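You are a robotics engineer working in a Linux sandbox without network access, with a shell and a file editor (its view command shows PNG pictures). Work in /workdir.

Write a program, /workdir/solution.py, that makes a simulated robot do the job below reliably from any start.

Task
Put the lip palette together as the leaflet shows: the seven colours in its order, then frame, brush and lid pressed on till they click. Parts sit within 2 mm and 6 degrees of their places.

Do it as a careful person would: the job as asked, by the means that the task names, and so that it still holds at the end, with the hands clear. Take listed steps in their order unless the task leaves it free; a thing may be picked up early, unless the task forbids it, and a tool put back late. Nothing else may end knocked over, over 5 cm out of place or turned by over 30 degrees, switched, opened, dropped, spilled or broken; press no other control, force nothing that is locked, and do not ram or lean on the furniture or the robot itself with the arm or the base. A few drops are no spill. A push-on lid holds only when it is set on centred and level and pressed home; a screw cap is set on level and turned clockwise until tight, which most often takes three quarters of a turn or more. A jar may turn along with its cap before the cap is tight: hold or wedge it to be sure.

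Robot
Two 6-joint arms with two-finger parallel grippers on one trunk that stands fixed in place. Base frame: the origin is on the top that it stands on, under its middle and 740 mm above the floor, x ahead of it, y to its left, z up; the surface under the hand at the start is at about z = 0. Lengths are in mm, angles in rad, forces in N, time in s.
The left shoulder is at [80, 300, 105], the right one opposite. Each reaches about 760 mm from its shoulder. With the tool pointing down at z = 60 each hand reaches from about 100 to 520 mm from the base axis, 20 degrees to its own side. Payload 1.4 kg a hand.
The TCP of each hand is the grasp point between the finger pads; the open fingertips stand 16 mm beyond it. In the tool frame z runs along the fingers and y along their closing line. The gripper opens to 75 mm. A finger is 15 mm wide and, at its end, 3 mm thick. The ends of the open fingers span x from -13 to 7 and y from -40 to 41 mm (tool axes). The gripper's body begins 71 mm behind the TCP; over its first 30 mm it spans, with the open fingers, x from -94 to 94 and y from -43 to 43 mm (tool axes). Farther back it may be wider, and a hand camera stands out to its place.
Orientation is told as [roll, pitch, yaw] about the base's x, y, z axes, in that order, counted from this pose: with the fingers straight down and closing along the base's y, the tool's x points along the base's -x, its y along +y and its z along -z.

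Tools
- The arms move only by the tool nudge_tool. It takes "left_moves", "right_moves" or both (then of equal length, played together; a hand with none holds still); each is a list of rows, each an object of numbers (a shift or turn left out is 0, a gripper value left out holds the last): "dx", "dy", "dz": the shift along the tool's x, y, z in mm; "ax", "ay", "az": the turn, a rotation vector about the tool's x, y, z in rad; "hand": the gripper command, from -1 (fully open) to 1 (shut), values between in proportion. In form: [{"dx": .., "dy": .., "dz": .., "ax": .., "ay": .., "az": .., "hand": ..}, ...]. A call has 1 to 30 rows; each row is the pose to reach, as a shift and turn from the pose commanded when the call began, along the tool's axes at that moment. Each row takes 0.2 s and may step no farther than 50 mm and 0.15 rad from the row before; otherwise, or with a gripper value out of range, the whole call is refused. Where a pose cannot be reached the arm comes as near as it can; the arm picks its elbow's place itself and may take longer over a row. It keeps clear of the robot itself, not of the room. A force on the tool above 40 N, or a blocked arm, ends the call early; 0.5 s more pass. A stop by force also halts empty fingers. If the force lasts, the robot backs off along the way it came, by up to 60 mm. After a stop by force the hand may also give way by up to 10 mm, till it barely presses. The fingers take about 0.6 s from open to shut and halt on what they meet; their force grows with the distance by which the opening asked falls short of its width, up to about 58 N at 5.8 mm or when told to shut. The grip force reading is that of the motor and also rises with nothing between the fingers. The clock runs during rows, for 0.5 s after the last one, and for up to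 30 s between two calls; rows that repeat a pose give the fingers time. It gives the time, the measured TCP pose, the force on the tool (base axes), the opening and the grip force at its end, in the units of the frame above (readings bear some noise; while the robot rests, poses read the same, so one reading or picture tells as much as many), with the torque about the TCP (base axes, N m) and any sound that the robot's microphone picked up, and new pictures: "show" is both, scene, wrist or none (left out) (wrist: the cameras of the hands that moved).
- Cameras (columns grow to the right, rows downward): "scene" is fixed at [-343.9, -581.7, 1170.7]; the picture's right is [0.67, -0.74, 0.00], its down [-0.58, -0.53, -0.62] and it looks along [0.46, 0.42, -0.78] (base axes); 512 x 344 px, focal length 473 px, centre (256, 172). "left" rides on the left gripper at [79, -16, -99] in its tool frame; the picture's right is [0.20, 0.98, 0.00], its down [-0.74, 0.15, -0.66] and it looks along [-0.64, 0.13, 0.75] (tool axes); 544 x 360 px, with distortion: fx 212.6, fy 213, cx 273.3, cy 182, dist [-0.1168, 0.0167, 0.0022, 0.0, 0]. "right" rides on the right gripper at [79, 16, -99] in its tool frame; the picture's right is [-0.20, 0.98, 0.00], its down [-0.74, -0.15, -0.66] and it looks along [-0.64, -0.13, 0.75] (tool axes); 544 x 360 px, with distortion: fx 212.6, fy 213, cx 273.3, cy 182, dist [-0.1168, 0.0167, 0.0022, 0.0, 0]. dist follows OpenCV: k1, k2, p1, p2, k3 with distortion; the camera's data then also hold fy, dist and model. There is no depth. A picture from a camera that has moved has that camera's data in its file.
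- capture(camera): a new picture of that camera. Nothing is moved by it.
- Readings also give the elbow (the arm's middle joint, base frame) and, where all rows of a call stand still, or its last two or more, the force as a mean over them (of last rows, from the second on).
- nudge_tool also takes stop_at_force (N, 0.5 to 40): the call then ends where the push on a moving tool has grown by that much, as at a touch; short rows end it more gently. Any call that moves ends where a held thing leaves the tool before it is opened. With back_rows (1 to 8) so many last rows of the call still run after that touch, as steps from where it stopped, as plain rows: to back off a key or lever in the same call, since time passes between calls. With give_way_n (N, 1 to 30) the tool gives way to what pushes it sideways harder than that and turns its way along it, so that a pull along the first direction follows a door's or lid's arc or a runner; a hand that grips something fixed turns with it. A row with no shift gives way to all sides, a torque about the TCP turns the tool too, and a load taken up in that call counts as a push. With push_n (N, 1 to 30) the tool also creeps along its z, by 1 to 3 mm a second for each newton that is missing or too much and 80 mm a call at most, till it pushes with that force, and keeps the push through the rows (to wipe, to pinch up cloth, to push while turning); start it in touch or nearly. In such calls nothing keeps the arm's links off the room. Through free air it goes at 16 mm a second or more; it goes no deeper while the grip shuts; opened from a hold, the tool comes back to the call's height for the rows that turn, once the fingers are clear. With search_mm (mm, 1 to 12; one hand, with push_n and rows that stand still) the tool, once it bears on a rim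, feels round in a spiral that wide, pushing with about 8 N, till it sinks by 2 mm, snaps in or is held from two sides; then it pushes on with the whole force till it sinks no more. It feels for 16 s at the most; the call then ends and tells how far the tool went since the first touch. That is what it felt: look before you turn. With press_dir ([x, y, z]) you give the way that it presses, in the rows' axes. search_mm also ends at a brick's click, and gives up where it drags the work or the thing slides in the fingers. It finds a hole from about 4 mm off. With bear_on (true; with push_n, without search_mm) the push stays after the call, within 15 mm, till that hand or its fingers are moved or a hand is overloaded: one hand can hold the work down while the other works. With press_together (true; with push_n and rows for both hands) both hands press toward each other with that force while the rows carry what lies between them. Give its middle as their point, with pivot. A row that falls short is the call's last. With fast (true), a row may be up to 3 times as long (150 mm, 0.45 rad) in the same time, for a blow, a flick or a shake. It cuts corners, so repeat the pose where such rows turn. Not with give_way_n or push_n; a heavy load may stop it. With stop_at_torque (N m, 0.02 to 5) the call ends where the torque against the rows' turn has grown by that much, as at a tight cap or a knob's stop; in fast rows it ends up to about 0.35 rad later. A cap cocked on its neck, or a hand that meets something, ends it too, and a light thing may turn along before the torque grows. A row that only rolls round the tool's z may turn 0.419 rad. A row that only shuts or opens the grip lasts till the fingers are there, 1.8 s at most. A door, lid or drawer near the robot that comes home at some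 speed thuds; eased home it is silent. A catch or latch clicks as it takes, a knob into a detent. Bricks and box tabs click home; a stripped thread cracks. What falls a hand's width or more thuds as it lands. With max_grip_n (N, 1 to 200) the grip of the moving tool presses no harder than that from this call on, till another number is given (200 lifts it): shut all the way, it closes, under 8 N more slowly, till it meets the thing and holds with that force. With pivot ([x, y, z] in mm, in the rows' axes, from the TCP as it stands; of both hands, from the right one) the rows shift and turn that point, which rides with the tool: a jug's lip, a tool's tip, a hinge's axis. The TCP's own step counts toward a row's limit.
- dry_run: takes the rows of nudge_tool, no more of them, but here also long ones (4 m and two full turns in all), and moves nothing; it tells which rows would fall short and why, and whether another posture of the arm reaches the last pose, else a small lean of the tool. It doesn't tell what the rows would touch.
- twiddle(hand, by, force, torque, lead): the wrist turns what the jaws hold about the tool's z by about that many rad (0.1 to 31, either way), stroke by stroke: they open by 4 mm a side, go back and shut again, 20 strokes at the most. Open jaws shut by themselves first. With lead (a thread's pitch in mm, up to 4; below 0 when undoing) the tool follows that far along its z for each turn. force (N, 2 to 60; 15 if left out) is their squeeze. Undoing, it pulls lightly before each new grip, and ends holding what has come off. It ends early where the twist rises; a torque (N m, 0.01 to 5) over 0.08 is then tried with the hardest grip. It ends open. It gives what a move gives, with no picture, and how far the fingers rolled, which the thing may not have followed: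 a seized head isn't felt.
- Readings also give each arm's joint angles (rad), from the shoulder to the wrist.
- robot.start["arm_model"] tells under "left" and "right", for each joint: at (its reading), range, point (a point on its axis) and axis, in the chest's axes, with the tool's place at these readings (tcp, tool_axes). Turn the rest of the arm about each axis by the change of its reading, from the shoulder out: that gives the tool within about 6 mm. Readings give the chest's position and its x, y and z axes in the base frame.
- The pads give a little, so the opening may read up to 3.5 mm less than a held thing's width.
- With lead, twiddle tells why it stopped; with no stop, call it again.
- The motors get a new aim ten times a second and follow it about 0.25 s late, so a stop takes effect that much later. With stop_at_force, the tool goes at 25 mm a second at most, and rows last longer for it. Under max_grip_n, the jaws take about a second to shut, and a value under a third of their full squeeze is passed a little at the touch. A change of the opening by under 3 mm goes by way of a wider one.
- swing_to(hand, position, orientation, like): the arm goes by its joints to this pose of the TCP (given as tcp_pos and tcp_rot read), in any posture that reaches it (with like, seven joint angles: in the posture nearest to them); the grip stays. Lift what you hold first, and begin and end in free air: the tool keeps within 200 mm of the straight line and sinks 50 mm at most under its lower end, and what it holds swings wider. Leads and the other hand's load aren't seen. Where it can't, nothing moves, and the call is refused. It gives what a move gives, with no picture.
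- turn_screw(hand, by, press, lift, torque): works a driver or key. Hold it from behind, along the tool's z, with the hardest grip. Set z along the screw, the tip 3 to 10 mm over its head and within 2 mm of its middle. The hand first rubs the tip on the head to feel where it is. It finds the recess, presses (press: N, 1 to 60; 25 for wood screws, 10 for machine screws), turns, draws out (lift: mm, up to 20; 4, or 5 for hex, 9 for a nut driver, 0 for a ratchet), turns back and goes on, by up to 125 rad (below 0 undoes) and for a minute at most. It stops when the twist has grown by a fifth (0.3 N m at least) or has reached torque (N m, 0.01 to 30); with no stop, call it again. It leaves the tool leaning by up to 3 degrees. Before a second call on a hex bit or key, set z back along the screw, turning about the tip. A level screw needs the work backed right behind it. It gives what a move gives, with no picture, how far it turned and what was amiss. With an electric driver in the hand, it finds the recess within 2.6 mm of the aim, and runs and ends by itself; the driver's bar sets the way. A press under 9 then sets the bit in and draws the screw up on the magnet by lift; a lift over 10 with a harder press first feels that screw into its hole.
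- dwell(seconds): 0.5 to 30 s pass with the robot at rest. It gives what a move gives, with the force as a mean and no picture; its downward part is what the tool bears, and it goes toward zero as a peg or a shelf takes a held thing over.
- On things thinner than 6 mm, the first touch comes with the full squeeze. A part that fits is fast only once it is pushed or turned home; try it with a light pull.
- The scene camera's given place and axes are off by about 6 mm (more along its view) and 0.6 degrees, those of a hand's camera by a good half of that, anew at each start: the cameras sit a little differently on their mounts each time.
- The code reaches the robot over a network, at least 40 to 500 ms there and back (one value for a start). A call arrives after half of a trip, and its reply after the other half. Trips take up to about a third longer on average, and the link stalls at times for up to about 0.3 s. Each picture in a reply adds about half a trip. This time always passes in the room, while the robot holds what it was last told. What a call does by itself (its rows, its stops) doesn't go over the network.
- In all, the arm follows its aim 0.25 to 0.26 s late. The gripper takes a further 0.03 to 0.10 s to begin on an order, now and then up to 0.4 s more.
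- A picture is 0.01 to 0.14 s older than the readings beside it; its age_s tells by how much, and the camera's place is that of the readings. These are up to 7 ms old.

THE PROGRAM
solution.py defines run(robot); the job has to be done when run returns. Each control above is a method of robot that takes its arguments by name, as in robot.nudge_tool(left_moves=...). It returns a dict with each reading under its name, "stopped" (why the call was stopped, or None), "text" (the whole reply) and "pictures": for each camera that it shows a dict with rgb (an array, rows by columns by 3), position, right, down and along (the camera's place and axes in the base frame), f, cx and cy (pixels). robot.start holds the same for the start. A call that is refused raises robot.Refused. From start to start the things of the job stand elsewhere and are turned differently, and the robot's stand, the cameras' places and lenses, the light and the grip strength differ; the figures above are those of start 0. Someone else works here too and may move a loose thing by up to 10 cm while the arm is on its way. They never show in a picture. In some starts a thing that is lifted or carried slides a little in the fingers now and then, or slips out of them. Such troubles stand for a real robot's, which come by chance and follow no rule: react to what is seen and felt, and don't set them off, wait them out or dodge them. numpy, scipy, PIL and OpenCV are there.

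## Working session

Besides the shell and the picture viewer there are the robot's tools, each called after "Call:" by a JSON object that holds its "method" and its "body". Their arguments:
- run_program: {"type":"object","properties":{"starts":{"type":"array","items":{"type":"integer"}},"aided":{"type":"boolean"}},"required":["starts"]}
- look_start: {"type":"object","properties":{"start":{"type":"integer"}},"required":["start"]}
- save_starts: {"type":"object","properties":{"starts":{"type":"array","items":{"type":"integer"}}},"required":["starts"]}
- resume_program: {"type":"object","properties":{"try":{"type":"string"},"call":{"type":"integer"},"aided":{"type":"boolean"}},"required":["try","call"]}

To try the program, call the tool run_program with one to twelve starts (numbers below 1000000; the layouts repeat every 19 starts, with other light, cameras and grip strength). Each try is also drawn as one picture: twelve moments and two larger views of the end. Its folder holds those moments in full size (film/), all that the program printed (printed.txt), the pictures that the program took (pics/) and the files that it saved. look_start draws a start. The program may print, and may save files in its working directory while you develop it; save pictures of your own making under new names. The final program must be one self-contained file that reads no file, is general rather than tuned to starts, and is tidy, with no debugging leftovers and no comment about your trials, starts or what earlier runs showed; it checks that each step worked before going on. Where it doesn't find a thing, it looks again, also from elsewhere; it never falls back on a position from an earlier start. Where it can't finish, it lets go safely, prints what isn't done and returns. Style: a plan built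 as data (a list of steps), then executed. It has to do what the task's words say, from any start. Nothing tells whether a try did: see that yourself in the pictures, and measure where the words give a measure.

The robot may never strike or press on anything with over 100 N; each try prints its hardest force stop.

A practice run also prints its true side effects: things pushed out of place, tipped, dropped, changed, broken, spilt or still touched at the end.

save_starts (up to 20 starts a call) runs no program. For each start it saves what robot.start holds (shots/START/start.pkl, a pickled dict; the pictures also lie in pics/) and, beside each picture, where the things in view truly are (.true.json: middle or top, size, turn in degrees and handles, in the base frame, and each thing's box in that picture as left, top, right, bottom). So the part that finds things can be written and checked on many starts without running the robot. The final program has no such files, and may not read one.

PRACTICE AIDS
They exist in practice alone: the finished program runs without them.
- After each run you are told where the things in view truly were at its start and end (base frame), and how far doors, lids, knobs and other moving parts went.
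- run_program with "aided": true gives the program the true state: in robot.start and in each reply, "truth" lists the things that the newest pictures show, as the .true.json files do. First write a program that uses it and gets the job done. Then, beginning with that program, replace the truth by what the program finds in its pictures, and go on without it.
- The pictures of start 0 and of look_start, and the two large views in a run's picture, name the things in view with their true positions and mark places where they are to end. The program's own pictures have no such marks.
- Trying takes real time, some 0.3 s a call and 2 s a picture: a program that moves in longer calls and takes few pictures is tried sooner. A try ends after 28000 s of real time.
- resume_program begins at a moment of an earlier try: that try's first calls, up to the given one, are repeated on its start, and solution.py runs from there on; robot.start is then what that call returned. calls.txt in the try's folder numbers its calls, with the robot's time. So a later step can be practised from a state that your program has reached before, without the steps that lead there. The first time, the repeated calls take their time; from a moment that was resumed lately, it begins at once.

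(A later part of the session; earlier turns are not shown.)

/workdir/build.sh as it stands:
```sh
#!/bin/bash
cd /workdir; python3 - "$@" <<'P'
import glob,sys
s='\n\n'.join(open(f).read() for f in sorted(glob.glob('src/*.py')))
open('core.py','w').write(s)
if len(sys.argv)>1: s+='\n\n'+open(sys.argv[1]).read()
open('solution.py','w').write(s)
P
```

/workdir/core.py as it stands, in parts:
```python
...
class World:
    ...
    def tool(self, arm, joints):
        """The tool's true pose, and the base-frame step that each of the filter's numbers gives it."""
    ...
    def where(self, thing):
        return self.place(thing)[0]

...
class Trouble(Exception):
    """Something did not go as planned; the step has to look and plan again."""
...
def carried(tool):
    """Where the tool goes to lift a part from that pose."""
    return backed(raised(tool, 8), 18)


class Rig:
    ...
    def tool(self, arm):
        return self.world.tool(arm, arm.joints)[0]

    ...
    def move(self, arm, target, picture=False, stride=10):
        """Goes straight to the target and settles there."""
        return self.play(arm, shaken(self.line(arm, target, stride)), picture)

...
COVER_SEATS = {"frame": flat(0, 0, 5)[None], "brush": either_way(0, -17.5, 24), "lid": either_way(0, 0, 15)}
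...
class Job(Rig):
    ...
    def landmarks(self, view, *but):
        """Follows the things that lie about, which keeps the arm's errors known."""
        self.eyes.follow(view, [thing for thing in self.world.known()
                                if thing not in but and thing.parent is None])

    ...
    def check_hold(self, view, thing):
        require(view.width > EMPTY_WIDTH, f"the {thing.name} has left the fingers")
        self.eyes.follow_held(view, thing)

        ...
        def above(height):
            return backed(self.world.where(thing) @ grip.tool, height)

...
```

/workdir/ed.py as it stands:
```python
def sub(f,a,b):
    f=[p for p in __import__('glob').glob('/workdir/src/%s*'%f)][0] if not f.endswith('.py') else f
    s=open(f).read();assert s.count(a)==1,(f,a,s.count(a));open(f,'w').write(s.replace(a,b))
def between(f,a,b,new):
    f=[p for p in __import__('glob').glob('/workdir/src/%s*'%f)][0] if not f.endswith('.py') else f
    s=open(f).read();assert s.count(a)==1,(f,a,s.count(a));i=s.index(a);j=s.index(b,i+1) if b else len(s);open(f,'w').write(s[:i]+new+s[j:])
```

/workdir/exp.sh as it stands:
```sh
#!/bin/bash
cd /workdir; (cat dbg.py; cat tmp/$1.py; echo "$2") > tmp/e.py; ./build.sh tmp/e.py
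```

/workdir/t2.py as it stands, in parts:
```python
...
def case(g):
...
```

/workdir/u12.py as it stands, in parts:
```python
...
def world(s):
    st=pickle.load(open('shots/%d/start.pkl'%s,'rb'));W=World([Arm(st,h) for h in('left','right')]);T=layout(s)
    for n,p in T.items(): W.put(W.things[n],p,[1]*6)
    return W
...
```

```bash
cd /workdir && cat $(ls -d runs/*/ | tail -1)out.txt | grep -v "^[0-9]* [lr] nu \[.*w[0-9]*  |" | grep -v ALLOWS | cut -c1-150 | tail -n +7 | head -70; cp tmp/sol_v2.py solution.py
```

```text
150 l nuP [309.   16.7  42.9] Fz-0 w75  | T [297 270  24] 90 t13 inC [  0. -18.] z[19.0, 29.0]
153 l nuP [307.4  18.   48.8] Fz-1 w58  | T [297 270  24] 90 t13 inC [  0. -18.] z[19.0, 29.0]
   SETDOWN [220. 240.   0.]
156 l nuP [219.1 219.9  44.6] Fz0 w58  cas:0.66/109 ~lid:0.87/71/m215 SLID[  2.3   0.  -10.   -0.2  -8.9  -0.2] | T [297 270  24] 90 t13 inC [  0. -18
159 l nuP [218.2 218.8  54.3] Fz0 w71  cas:0.65/107 | T [297 270  24] 90 t13 inC [  0. -18.] z[19.0, 29.0]
   ADOPT brush v 161 q0.63 n60 m19 None -> [292.2 270.2  23.9] 88.0 [297.0, 270.0, 24.0] 90.0
161 l nuP [270.3 275.7 118.9] Fz0 w71  cas:0.60/158 | T [297 270  24] 90 t13 inC [  0. -18.] z[19.0, 29.0] dC [-0.2 -4.9 -0.4] -2.1
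   PICK brush left lean 0.12 o 23.0 at [-1.1  0.  13.2]
163 l nuP [291.6 267.7  82.5] Fz0 w75  cas:0.49/146 bru:0.43/60 | T [297 270  24] 90 t13 inC [  0. -18.] z[19.0, 29.0] dC [ 0.8 -5.3  0.3] -0.1
164 l nuP [291.8 265.3  51.8] Fz-0 w22  cas:0.57/109 bru:0.45/60 | T [297 270  24] 90 t13 inC [  0. -18.] z[19.0, 29.0] dC [ 0.9 -5.5  1. ] -0.2
167 l nuP [287.3 268.7  57.9] Fz-5 w6  bru:0.56/34 !cas:0.22/137 | T [287 271  43] 90 t11 inC [  0. -17.] z[37.0, 49.0] dC [ -0.1 -11.1  17.4] -0.1
   SETDOWN [380. 280.   4.]
170 l nuP [376.4 282.8  38.8] Fz-3 w6  !cas:0.13/103 bru:0.42/34 | T [376 280  24] -90 t13 inC [  0. -18.] z[19.0, 29.0] dC [-10.8  78.9   1.3] 0.1
173 l nuP [374.2 281.7  64.7] Fz-0 w20  !cas:0.16/125 !bru:0.33/60 | T [375 280  24] -90 t13 inC [  0. -18.] z[19.0, 29.0]
>> press_on: the brush is not where it was
176 l nuP [350.7 281.6 119.4] Fz0 w34  !cas:0.21/186 | T [375 280  24] -90 t13 inC [  0. -18.] z[19.0, 29.0]
177 l nuP [363.  257.7 119.8] Fz1 w34  !cas:0.14/117 | T [375 280  24] -90 t13 inC [  0. -18.] z[19.0, 29.0]
179 l nuP [365.8 303.2 120.1] Fz-0 w34  !cas:0.14/98 | T [375 280  24] -90 t13 inC [  0. -18.] z[19.0, 29.0]
   ADOPT brush v 180 q0.67 n57 m20 None -> [373.1 281.2  19.2] 90.0 [375.0, 280.0, 24.0] -90.0
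180 l nuP [250.5 180.1 135. ] Fz-1 w34  !cas:0.22/179 | T [375 280  24] -90 t13 inC [  0. -18.] z[19.0, 29.0] dC [-10.4  76.3  -4.8] -0.1
   PICK brush left lean 0.00 o 23.0 at [ 0.8  0.  12.5]
182 l nuP [372.8 282.   76.1] Fz-1 w74  !cas:0.20/162 bru:0.54/60 | T [375 280  24] -90 t13 inC [  0. -18.] z[19.0, 29.0] dC [-11.1  77.7  -5.6] -0.1
183 l nuP [373.8 282.2  43.5] Fz-0 w23  !cas:0.16/119 bru:0.47/60 | T [375 280  24] -90 t13 inC [  0. -18.] z[19.0, 29.0] dC [-11.   77.8  -5.4] 0.0
186 l nuP [372.1 284.2  51.1] Fz-5 w7  bru:0.52/34 !cas:0.06/132 | T [372 283  40] -90 t14 inC [  0. -18.] z[34.0, 47.0] dC [-13.7  75.3   9.9] -0.0
   ADOPT case v 188 q0.59 n88 m26 [314.8 270.7   0.2] -> [307.1 347.7  18.1] -90.0 [308.0, 267.0, 27.0] -90.0
188 l nuP [291.2 267.   58.8] Fz-3 w7  bru:0.44/35 !cas:0.27/110 | T [290 267  48] 90 t11 inC [  0. -18.] z[42.0, 53.0] dC [81.9  0.1 -8.4] 0.2
>> press_on: the case has been moved
191 l nuP [288.3 347.4  77.3] Fz-4 w7  bru:0.42/35 !cas:0.25/110 | T [288 348  66] 90 t9 inC [ -2.3 -17. ] z[56.0, 76.0] d [ 0.  -0.5 -3.6] 0.3
>> press_on: the case is not where it was
194 l nuP [284.6 341.3 113.1] Fz-4 w7  | T [284 341 102] -169 t11 inC [ -0.3 -17.3] z[97.0, 107.0] d [ 1.   2.6 -4.4] -0.6
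195 l nuP [298.9 324.5 113.6] Fz-5 w7  !lid:0.33/46 | T [299 323 102] -106 t12 inC [ -0.1 -17.7] z[97.0, 108.0] d [-0.5  1.5 -3.4] -0.2
197 l nuP [289.7 363.8 112.6] Fz-4 w7  | T [289 363 101] 128 t9 inC [ -0.1 -16.4] z[96.0, 106.0] d [  9.  -39.3  -2.4] -54.3
198 l nuP [250.7 177.9 128.6] Fz-5 w7  | T [250 177 117] 151 t10 inC [  0.3 -17. ] z[112.0, 122.0] d [ 1.5  0.1 -3.6] 0.1
199 l nuP [186.2 100.5 122.6] Fz-4 w7  !lid:0.24/31 | T [187 101 111] 71 t9 inC [  0.2 -15.8] z[106.0, 116.0] d [-0.7 -0.3 -3.8] 0.1
200 l nuP [339.4 127.6 115.3] Fz-4 w7  | T [339 127 104] 111 t9 inC [  0.2 -16.2] z[99.0, 109.0] d [-0.1 -0.6 -3.7] -0.0
   ADOPT case v 201 q0.59 n184 m138 None -> [354.6 130.2  10.1] -69.0 [353.0, 131.0, 15.0] -69.0
201 l nuP [239.2 299.9 134.4] Fz-0 w7  heard: pop | T [238 300 123] -180 t10 d [ 0.5  0.4 -3.5] -0.0
202 l nuP [335.3 129.7  75. ] Fz1 w7  bru:0.54/35 cas:0.59/114 | T [335 129  64] 111 t12 inC [ -4.6 -17.5] z[51.0, 77.0] dC [  5.6   0.  -13.3] 0.1
203 l nuP [334.6 127.9  57.4] Fz-0 w7  bru:0.51/35 cas:0.64/104 | T [335 128  46] 112 t13 inC [ -3.6 -17.9] z[33.0, 59.0] dC [  3.4  -0.2 -13.2] -0.7
204 l nuP [335.3 129.1  57.9] Fz1 w7  bru:0.52/35 | T [335 128  47] 111 t13 inC [ -3.6 -17.9] z[33.0, 60.0] dC [  3.2   0.8 -13.4] 0.1
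209 l nu [335.5 126.2  54.9] Fz1 w0  heard: snap | T [335 128  34] 111 t12 inC [ -3.6 -17.9] z[21.0, 47.0]
212 l nuP [334.3 125.9  83.6] Fz1 w13  | T [336 127  35] 111 t12 inC [ -2.4 -17.3] z[22.0, 48.0]
   PICK lid left lean 0.00 o 73.0 at [-21.2   0.   19.5]
214 l nuP [217.5 262.   63.7] Fz0 w75  cas:0.71/24 lid:0.88/77 | T [218 241   0] 90 t0 d [-0.7  0.6 -0.9] 0.0
215 l nuP [217.  262.2  35.4] Fz-1 w75  cas:0.75/16 lid:0.88/77 | T [218 241   0] 90 t0 d [-0.7  0.6 -0.9] 0.0
218 l nuP [215.5 262.6  43.5] Fz-1 w58  lid:0.87/47 cas:0.65/33 | T [216 242  25] 90 t0 d [-0.6  0.3 -1. ] -0.1
219 l nuP [281.3 131.5  73.3] Fz-0 w58  lid:0.65/46 cas:0.58/122 | T [289 112  46] 111 t6 inC [ -5.2 -66.6] z[46.0, 85.0] dC [ 4.8 -0.5  0.5] 0.2
220 l nuP [280.6 131.5  67.8] Fz-0 w58  lid:0.62/46 SLID[-0.   0.1  1.  -0.1  0.4 -0. ] cas:0.60/118 | T [288 112  41] 111 t6 inC [ -5.6 -67.5] z[41.0
221 l nuP [343.7 156.6  67.7] Fz-1 w58  lid:0.84/48 SLID[-0.  -0.1 -0.9 -0.2 -0.1  0. ] | T [351 136  40] 111 t7 inC [-5.4 -0.1] z[40.0, 81.0] dC [ 3.
225 l nu [344.4 152.3  40.7] Fz11 w58  heard: snap | T [352 133  15] 111 t6 inC [-2.2 -0.2] z[15.0, 54.0]
228 l nuP [343.4 152.2  69.5] Fz0 w71  | T [353 133  15] 111 t6 inC [-1.9  0.7] z[15.0, 54.0]
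{'brush', 'lid'}
```

```bash
cd /workdir && python3 - <<'E'
from ed import sub
sub('70','''            elif thing and thing.name in COVER_SEATS and self.case.pose is not None:
                seat = self.world.where(self.case) @ COVER_SEATS[thing.name][0]
                if np.linalg.norm((self.world.where(thing) - seat)[:2, 3]) < 8:
                    self.clicked.add(thing.name)
''','''            elif thing and self.off_seat(thing) < 8:
                self.clicked.add(thing.name)

    def off_seat(self, thing):
        """How far a cover part is from its seat, seen from above."""
        if thing.name not in COVER_SEATS or self.case.pose is None:
            return np.inf
        seat = self.world.where(self.case) @ COVER_SEATS[thing.name][0]
        return np.linalg.norm((self.world.where(thing) - seat)[:2, 3])
''')
sub('70','''        self.move(arm, above(0), stride=4)
''','''        unloaded = arm.force[2]
        self.move(arm, above(0), stride=4)
''')
sub('70','''        view = self.move(arm, carried(self.tool(arm)), True)
        self.check_hold(view, thing)
        self.landmarks(view)
''','''        self.lift(thing, unloaded)

    def lift(self, thing, unloaded):
        """Lifts a gripped part. One that brings the case up with it has clicked already, and is set back."""
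        arm = thing.parent
        start, on_seat = self.tool(arm), self.off_seat(thing) < 12
        view = self.move(arm, carried(start), True)
        self.check_hold(view, thing)
        self.landmarks(view)
        if on_seat and self.case not in view.seen and unloaded - arm.force[2] > 2.5:
            self.clicked.add(thing.name)
            self.move(arm, start, stride=3)
            raise Trouble(f"the {thing.name} is fast already")
''')
E
./exp.sh exp5 "WAY=[(-62,-17.5,60)];ALL=0"
```

```text
(no output)
```

Call:
{"method": "resume_program", "body": {"try": "041_start156", "call": 147, "aided": true}}

```text
start 156: the program ran to its end; ended at 621 s after 46 calls; force stops 0; side effects: none; picture: runs/062_start156/film.png
truly, at the start (base frame, mm): palette case middle [315.0, 270.0, 5.0], turned -90.0 degrees; beige colour pan middle [395.0, 492.0, 12.0], turned 169.0 degrees; gold colour pan middle [159.0, 465.0, 7.0], turned 146.0 degrees; orange colour pan middle [189.0, 391.0, 7.0], turned 144.0 degrees; pink colour pan middle [392.0, 304.0, 7.0], turned 167.0 degrees; red colour pan middle [377.0, 377.0, 7.0], turned -22.0 degrees; purple colour pan middle [213.0, 679.0, 7.0], turned -54.0 degrees; brown colour pan middle [168.0, 334.0, 7.0], turned 172.0 degrees; palette frame middle [169.0, 152.0, 10.0], turned 41.0 degrees; lip brush middle [386.0, 13.0, 19.0], turned -76.0 degrees; clear palette lid middle [314.0, -4.0, 13.0], turned -76.0 degrees; refill tray middle [345.0, 535.0, 5.0], turned -90.0 degrees; cover tray middle [300.0, -7.0, 10.0], turned -76.0 degrees
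truly, at the end (base frame, mm): palette case middle [306.0, 275.0, 5.0], turned -90.0 degrees; beige colour pan middle [311.0, 356.0, 12.0], turned 90.0 degrees; gold colour pan middle [311.0, 329.0, 12.0], turned -90.0 degrees; orange colour pan middle [311.0, 302.0, 12.0], turned -90.0 degrees; pink colour pan middle [311.0, 274.0, 12.0], turned 90.0 degrees; red colour pan middle [311.0, 248.0, 12.0], turned 90.0 degrees; purple colour pan middle [311.0, 221.0, 12.0], turned 90.0 degrees; brown colour pan middle [311.0, 193.0, 12.0], turned -90.0 degrees; palette frame middle [306.0, 275.0, 15.0], turned -90.0 degrees; lip brush middle [288.0, 275.0, 24.0], turned 90.0 degrees; clear palette lid middle [306.0, 275.0, 24.0], turned 90.0 degrees; cover tray middle [300.0, -7.0, 10.0], turned -76.0 degrees; palette leaflet middle [586.0, 336.0, 133.0], turned -89.0 degrees; refill tray middle [345.0, 535.0, 5.0], turned -90.0 degrees
press_on: the brush is fast already
```

```bash
cd /workdir && cat > lo.sh <<'E'
#!/bin/bash
cat $(ls -d runs/*/ | tail -1)out.txt | grep -v "^[0-9]* [lr] nu \[.*w[0-9]*  |" | grep -v ALLOWS | cut -c1-${2:-150} | tail -n +${1:-1} | head -70
E
chmod +x lo.sh; ./lo.sh 9
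```

```text
156 l nuP [218.6 219.9  41. ] Fz0 w58  cas:0.66/109 | T [297 270  24] 90 t11 inC [  0. -18.] z[19.0, 29.0]
159 l nuP [219.1 218.8  45.8] Fz-1 w71  cas:0.68/95/m8 | T [297 270  24] 90 t11 inC [  0. -18.] z[19.0, 29.0]
   ADOPT brush v 161 q0.65 n56 m19 None -> [293.5 269.7  21.5] 90.0 [297.0, 270.0, 24.0] 90.0
161 l nuP [271.3 275.1 119.3] Fz0 w71  cas:0.57/159 | T [297 270  24] 90 t11 inC [  0. -18.] z[19.0, 29.0] dC [ 0.1 -3.7 -2.7] 0.2
   PICK brush left lean 0.00 o 23.0 at [ 0.8  0.  12.5]
163 l nuP [293.6 270.3  79.2] Fz1 w75  cas:0.46/150 bru:0.39/60 | T [297 270  24] 90 t11 inC [  0. -18.] z[19.0, 29.0] dC [ 0.5 -5.2 -0.4] 0.1
164 l nuP [291.4 270.2  50.6] Fz-1 w23  cas:0.57/109 bru:0.46/60 | T [297 270  24] 90 t11 inC [  0. -18.] z[19.0, 29.0] dC [ 0.3 -5.5  0.1] 0.1
167 l nuP [288.4 273.4  55.1] Fz-4 w7  bru:0.60/34 !cas:0.27/126 | T [288 274  42] 90 t9 inC [  0.7 -17. ] z[35.0, 48.0] dC [ -3.8 -10.   13. ] 1.5
>> press_on: the brush is fast already
   PICK lid left lean 0.00 o 73.0 at [21.2 -0.  19.5]
175 l nuP [219.3 217.   64.2] Fz-1 w75  !cas:0.67/100/m28 lid:0.87/81 | T [219 240   0] 90 t0 inC [ 35. -86.] z[0.0, 17.0] dC [ -4.1 -10.4  -0.8] -0.3
176 l nuP [218.9 218.   36.8] Fz-1 w75  cas:0.57/82/m18 lid:0.86/77 | T [219 240   0] 90 t0 inC [ 35. -86.] z[0.0, 17.0] dC [ 0.6 -4.8 -0.7] 0.1
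179 l nuP [219.1 217.8  43. ] Fz-1 w58  lid:0.86/48 cas:0.66/108/m11 | T [218 240  24] 90 t0 inC [ 35. -87.] z[24.0, 42.0] dC [ 0.3 -0.8  0.2] -0.2
181 l nuP [240.4 252.7  66.1] Fz-2 w58  lid:0.81/48 cas:0.62/117 | T [239 275  47] 90 t1 inC [  0. -66.] z[47.0, 66.0] dC [ 0.1 -1.6 -0.1] -0.3
182 l nuP [241.  252.3  60.7] Fz-1 w58  lid:0.85/47 cas:0.64/111 | T [238 275  41] 90 t2 inC [  0. -67.] z[41.0, 61.0] dC [-0.2 -0.9  0.5] -0.0
183 l nuP [307.7 254.3  60.6] Fz1 w58  lid:0.84/50 | T [306 276  41] 90 t2 inC [-1.  1.] z[41.0, 61.0] dC [-0.6 -2.1  0.3] 0.0
186 l nu [307.2 252.2  32.7] Fz9 w58  heard: snap | T [306 275  15] 90 t1 inC [0. 0.] z[15.0, 32.0]
189 l nuP [306.2 252.1  60.8] Fz-1 w71  | T [306 275  15] 90 t0 inC [0. 0.] z[15.0, 32.0]
{'brush', 'lid', 'frame'}
```

Call:
{"method": "resume_program", "body": {"try": "041_start156", "call": 140, "aided": true}}

```text
start 156: the program ran to its end; ended at 21417 s after 4188 calls; force stops 0; side effects: none; picture: runs/063_start156/film.png
truly, at the start (base frame, mm): palette case middle [315.0, 270.0, 5.0], turned -90.0 degrees; beige colour pan middle [395.0, 492.0, 12.0], turned 169.0 degrees; gold colour pan middle [159.0, 465.0, 7.0], turned 146.0 degrees; orange colour pan middle [189.0, 391.0, 7.0], turned 144.0 degrees; pink colour pan middle [392.0, 304.0, 7.0], turned 167.0 degrees; red colour pan middle [377.0, 377.0, 7.0], turned -22.0 degrees; purple colour pan middle [213.0, 679.0, 7.0], turned -54.0 degrees; brown colour pan middle [168.0, 334.0, 7.0], turned 172.0 degrees; palette frame middle [169.0, 152.0, 10.0], turned 41.0 degrees; lip brush middle [386.0, 13.0, 19.0], turned -76.0 degrees; clear palette lid middle [314.0, -4.0, 13.0], turned -76.0 degrees; refill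 tray middle [345.0, 535.0, 5.0], turned -90.0 degrees; cover tray middle [300.0, -7.0, 10.0], turned -76.0 degrees
truly, at the end (base frame, mm): palette case middle [315.0, 270.0, 5.0], turned -90.0 degrees; beige colour pan middle [320.0, 351.0, 12.0], turned 90.0 degrees; gold colour pan middle [321.0, 324.0, 12.0], turned -90.0 degrees; orange colour pan middle [320.0, 297.0, 12.0], turned -90.0 degrees; pink colour pan middle [320.0, 270.0, 12.0], turned 90.0 degrees; brown colour pan middle [321.0, 189.0, 12.0], turned -90.0 degrees; palette frame middle [315.0, 270.0, 15.0], turned -90.0 degrees; lip brush middle [295.0, 331.0, 23.0], turned 95.0 degrees; clear palette lid middle [219.0, 241.0, 8.0], turned 90.0 degrees; refill tray middle [345.0, 535.0, 5.0], turned -90.0 degrees; cover tray middle [300.0, -7.0, 10.0], turned -76.0 degrees; palette leaflet middle [586.0, 336.0, 133.0], turned -89.0 degrees
the lid
press_on: the brush is nowhere to be seen
press_on: the brush is not where it was
press_on: the brush is nowhere to be seen
press_on: the brush is nowhere to be seen
press_on: the brush is nowhere to be seen
press_on: the brush is nowhere to be seen
press_on: the brush is nowhere to be seen
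press_on: the brush is nowhere to be seen
press_on: the brush is nowhere to be seen
press_on: the case is not ready for the lid
press_on: the brush is nowhere to be seen
press_on: the brush is nowhere to be seen
press_on: the brush is not where it was
press_on: the brush is not where it was
press_on: the brush is nowhere to be seen
press_on: the brush is nowhere to be seen
press_on: the brush is not where it was
press_on: the brush is not where it was
press_on: the brush is nowhere to be seen
press_on: the case is not ready for the lid
press_on: the brush is nowhere to be seen
press_on: the brush is nowhere to be seen
press_on: the brush is not where it was
press_on: the brush is not where it was
press_on: the brush is not where it was
press_on: the brush is not where it was
press_on: the brush is nowhere to be seen
press_on: the brush is nowhere to be seen
press_on: the brush is nowhere to be seen
press_on: the case is not ready for the lid
press_on: the brush is nowhere to be seen
press_on: the brush is nowhere to be seen
press_on: the brush is not where it was
press_on: the brush is nowhere to be seen
press_on: the brush is nowhere to be seen
press_on: the brush is nowhere to be seen
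press_on: the brush is not where it was
press_on: the brush is nowhere to be seen
press_on: the brush is nowhere to be seen
press_on: the case is not ready for the lid
press_on: the brush is not where it was
press_on: the brush is not where it was
press_on: the brush is not where it was
press_on: the brush is nowhere to be seen
press_on: the brush is nowhere to be seen
press_on: the brush is nowhere to be seen
press_on: the brush is not where it was
press_on: the brush is nowhere to be seen
press_on: the brush is not where it was
press_on: the case is not ready for the lid
press_on: the brush is not where it was
press_on: the brush is nowhere to be seen
press_on: the brush is not where it was
press_on: the brush is nowhere to be seen
press_on: the brush is nowhere to be seen
press_on: the brush is not where it was
press_on: the brush is nowhere to be seen
press_on: the brush is not where it was
press_on: the brush is nowhere to be seen
press_on: the case is not ready for the lid
```

```bash
cd /workdir && ./lo.sh 1; cp tmp/sol_v2.py solution.py
```

```text
145 l sw [295.9 269.8  44.2] Fz-1 w7  | T [296 269  31] 90 t11 inC [  1. -19.] z[26.0, 36.0]
146 l nuP [296.9 333.7  59.5] Fz-1 w7  | T [297 331  46] 90 t13 inC [-61. -18.] z[33.0, 59.0]
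147 l nuP [297.3 334.2  88.8] Fz0 w7  | T [298 332  76] 90 t13 inC [-62. -17.] z[62.0, 89.0]
   PICK lid left lean 0.00 o 73.0 at [21.2 -0.  19.5]
149 l nuP [309.6  17.9  70.4] Fz2 w75  | T [295 331  23] 95 t3 inC [-61. -20.] z[17.0, 29.0]
150 l nuP [308.5  17.6  42. ] Fz-1 w75  | T [295 331  23] 95 t3 inC [-61. -20.] z[17.0, 29.0]
153 l nuP [308.7  18.2  47. ] Fz-1 w58  | T [295 331  23] 95 t3 inC [-61. -20.] z[17.0, 29.0]
   SETDOWN [220. 240.   0.]
156 l nuP [218.3 219.9  41.5] Fz-2 w58  cas:0.67/109 ~lid:0.85/72/m96 SLID[ 1.6 -0.  -6.8 -0.6 -5.8 -0.2] | T [295 331  23] 95 t3 inC [-61. -20.] z[17
159 l nuP [220.7 217.9  49.9] Fz1 w71  cas:0.66/101 | T [295 331  23] 95 t3 inC [-61. -20.] z[17.0, 29.0]
161 l nuP [272.1 274.6 119.6] Fz0 w71  cas:0.59/163 | T [295 331  23] 95 t3 inC [-61. -20.] z[17.0, 29.0]
162 l nuP [282.7 250.9 119.9] Fz0 w71  cas:0.56/186 | T [295 331  23] 95 t3 inC [-61. -20.] z[17.0, 29.0]
164 l nuP [287.7 294.9 120.2] Fz0 w71  cas:0.56/186 | T [295 331  23] 95 t3 inC [-61. -20.] z[17.0, 29.0]
165 l nuP [249.6 179.7 134.5] Fz0 w71  cas:0.58/183 | T [295 331  23] 95 t3 inC [-61. -20.] z[17.0, 29.0]
166 l nuP [188.7 100.6 130.5] Fz0 w71  | T [295 331  23] 95 t3 inC [-61. -20.] z[17.0, 29.0]
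167 l nuP [339.6 129.9 125.3] Fz0 w71  cas:0.73/41 | T [295 331  23] 95 t3 inC [-61. -20.] z[17.0, 29.0]
168 l nuP [240.  300.5 135.8] Fz1 w71  cas:0.61/161 | T [295 331  23] 95 t3 inC [-61. -20.] z[17.0, 29.0]
169 l nuP [330.7 399.7 129.3] Fz0 w71  cas:0.61/83 | T [295 331  23] 95 t3 inC [-61. -20.] z[17.0, 29.0]
170 l nuP [200.4 381.7 130.5] Fz0 w71  cas:0.72/40 | T [295 331  23] 95 t3 inC [-61. -20.] z[17.0, 29.0]
172 l nuP [200.9 228.5 130.2] Fz0 w71  cas:0.72/137 | T [295 331  23] 95 t3 inC [-61. -20.] z[17.0, 29.0]
174 l nuP [299.6 539.1 125.8] Fz-2 w71  | T [295 331  23] 95 t3 inC [-61. -20.] z[17.0, 29.0]
175 l nuP [148.4 559.1 130. ] Fz-1 w71  | T [295 331  23] 95 t3 inC [-61. -20.] z[17.0, 29.0]
178 r nuP [ 251.2 -179.3  134.1] Fz2 w75  | T [295 331  23] 95 t3 inC [-61. -20.] z[17.0, 29.0]
179 r nuP [191.7 -99.8 130.3] Fz1 w75  | T? [295 331  23] 95 t3 inC [-61. -20.] z[17.0, 29.0]
180 r nuP [ 340.8 -130.3  125.9] Fz2 w75  | T? [295 331  23] 95 t3 inC [-61. -20.] z[17.0, 29.0]
181 r nuP [ 240.5 -300.7  134.1] Fz-0 w75  | T? [295 331  23] 95 t3 inC [-61. -20.] z[17.0, 29.0]
182 r nuP [ 330.1 -400.3  129.3] Fz-1 w75  | T? [295 331  23] 95 t3 inC [-61. -20.] z[17.0, 29.0]
183 r nuP [ 199.8 -379.6  128.7] Fz-0 w75  | T? [295 331  23] 95 t3 inC [-61. -20.] z[17.0, 29.0]
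185 r nuP [ 200.3 -229.2  128.8] Fz-2 w75  | T? [295 331  23] 95 t3 inC [-61. -20.] z[17.0, 29.0]
188 l nuP [331.7 280.6 140. ] Fz2 w71  cas:0.60/186 | T [295 331  23] 95 t3 inC [-61. -20.] z[17.0, 29.0]
189 l nuP [330.4  90.3 129.8] Fz1 w71  cas:0.60/171 | T [295 331  23] 95 t3 inC [-61. -20.] z[17.0, 29.0]
190 l nuP [261.  -11.1 130.8] Fz1 w71  | T? [295 331  23] 95 t3 inC [-61. -20.] z[17.0, 29.0]
191 l nuP [260.3 150.8 140.2] Fz-0 w71  cas:0.75/74 | T [295 331  23] 95 t3 inC [-61. -20.] z[17.0, 29.0]
192 l nuP [258.8 329.6 139.5] Fz0 w71  cas:0.55/190 | T [295 331  23] 95 t3 inC [-61. -20.] z[17.0, 29.0]
194 l nuP [260.3 469.  139.8] Fz-1 w71  | T [295 331  23] 95 t3 inC [-61. -20.] z[17.0, 29.0]
195 l nuP [208.9 590.4 130.1] Fz2 w71  | T? [295 331  23] 95 t3 inC [-61. -20.] z[17.0, 29.0]
197 r nuP [ 329.4 -279.6  139.5] Fz0 w75  | T? [295 331  23] 95 t3 inC [-61. -20.] z[17.0, 29.0]
198 r nuP [329.6 -90.7 129.9] Fz-0 w75  | T? [295 331  23] 95 t3 inC [-61. -20.] z[17.0, 29.0]
199 r nuP [260.1  10.7 130.3] Fz1 w75  | T [295 331  23] 95 t3 inC [-61. -20.] z[17.0, 29.0]
200 r nuP [ 260.4 -149.   138.3] Fz-0 w75  | T [295 331  23] 95 t3 inC [-61. -20.] z[17.0, 29.0]
201 r nuP [ 259.6 -329.7  139.1] Fz0 w75  | T? [295 331  23] 95 t3 inC [-61. -20.] z[17.0, 29.0]
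>> press_on: the brush is nowhere to be seen
204 l nuP [272.1 275.  120.1] Fz0 w71  cas:0.59/162 | T [295 331  23] 95 t3 inC [-61. -20.] z[17.0, 29.0]
205 l nuP [282.9 251.5 119.8] Fz0 w71  cas:0.56/186 | T [295 331  23] 95 t3 inC [-61. -20.] z[17.0, 29.0]
207 l nuP [288.6 295.  119.6] Fz0 w71  cas:0.56/186 | T [295 331  23] 95 t3 inC [-61. -20.] z[17.0, 29.0]
208 l nuP [250.1 180.1 134.9] Fz-0 w71  cas:0.60/184 | T [295 331  23] 95 t3 inC [-61. -20.] z[17.0, 29.0]
209 l nuP [189.7 100.6 130.5] Fz-1 w71  | T? [295 331  23] 95 t3 inC [-61. -20.] z[17.0, 29.0]
210 l nuP [339.  128.9 126.1] Fz1 w71  cas:0.72/41 | T? [295 331  23] 95 t3 inC [-61. -20.] z[17.0, 29.0]
211 l nuP [239.5 300.2 135. ] Fz-1 w71  cas:0.62/160 | T [295 331  23] 95 t3 inC [-61. -20.] z[17.0, 29.0]
212 l nuP [330.1 400.2 129.7] Fz1 w71  cas:0.62/83 | T [295 331  23] 95 t3 inC [-61. -20.] z[17.0, 29.0]
213 l nuP [199.9 379.4 129.2] Fz-0 w71  cas:0.65/42 | T [295 331  23] 95 t3 inC [-61. -20.] z[17.0, 29.0]
215 l nuP [199.2 229.6 129.9] Fz0 w71  cas:0.69/138 | T [295 331  23] 95 t3 inC [-61. -20.] z[17.0, 29.0]
217 l nuP [300.4 539.1 125. ] Fz-2 w71  | T? [295 331  23] 95 t3 inC [-61. -20.] z[17.0, 29.0]
218 l nuP [149.5 559.6 129.3] Fz-0 w71  | T? [295 331  23] 95 t3 inC [-61. -20.] z[17.0, 29.0]
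221 r nuP [ 250.6 -179.4  135. ] Fz-0 w75  | T [295 331  23] 95 t3 inC [-61. -20.] z[17.0, 29.0]
222 r nuP [ 189.3 -100.   129.3] Fz1 w75  | T? [295 331  23] 95 t3 inC [-61. -20.] z[17.0, 29.0]
223 r nuP [ 340.3 -129.1  124.7] Fz-0 w75  | T? [295 331  23] 95 t3 inC [-61. -20.] z[17.0, 29.0]
224 r nuP [ 241.3 -299.   134.6] Fz0 w75  | T? [295 331  23] 95 t3 inC [-61. -20.] z[17.0, 29.0]
225 r nuP [ 330.2 -400.6  128.6] Fz-1 w75  | T? [295 331  23] 95 t3 inC [-61. -20.] z[17.0, 29.0]
226 r nuP [ 199.8 -379.1  128.9] Fz-0 w75  | T? [295 331  23] 95 t3 inC [-61. -20.] z[17.0, 29.0]
228 r nuP [ 199.6 -229.4  128.6] Fz-1 w75  | T? [295 331  23] 95 t3 inC [-61. -20.] z[17.0, 29.0]
231 l nuP [331.3 279.6 140.7] Fz2 w71  cas:0.59/186 | T [295 331  23] 95 t3 inC [-61. -20.] z[17.0, 29.0]
232 l nuP [329.4  91.6 128.9] Fz-1 w71  cas:0.61/171 | T [295 331  23] 95 t3 inC [-61. -20.] z[17.0, 29.0]
233 l nuP [260.5 -11.  131.2] Fz-0 w71  | T? [295 331  23] 95 t3 inC [-61. -20.] z[17.0, 29.0]
234 l nuP [260.3 149.4 139.4] Fz0 w71  cas:0.75/73 | T [295 331  23] 95 t3 inC [-61. -20.] z[17.0, 29.0]
235 l nuP [260.3 330.4 139.9] Fz1 w71  cas:0.53/190 | T [295 331  23] 95 t3 inC [-61. -20.] z[17.0, 29.0]
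237 l nuP [260.5 470.3 141.3] Fz-1 w71  | T [295 331  23] 95 t3 inC [-61. -20.] z[17.0, 29.0]
238 l nuP [211.4 590.  129.8] Fz-1 w71  | T? [295 331  23] 95 t3 inC [-61. -20.] z[17.0, 29.0]
240 r nuP [ 331.2 -280.6  139.4] Fz0 w75  | T? [295 331  23] 95 t3 inC [-61. -20.] z[17.0, 29.0]
241 r nuP [329.9 -90.3 129.5] Fz0 w75  | T? [295 331  23] 95 t3 inC [-61. -20.] z[17.0, 29.0]
```

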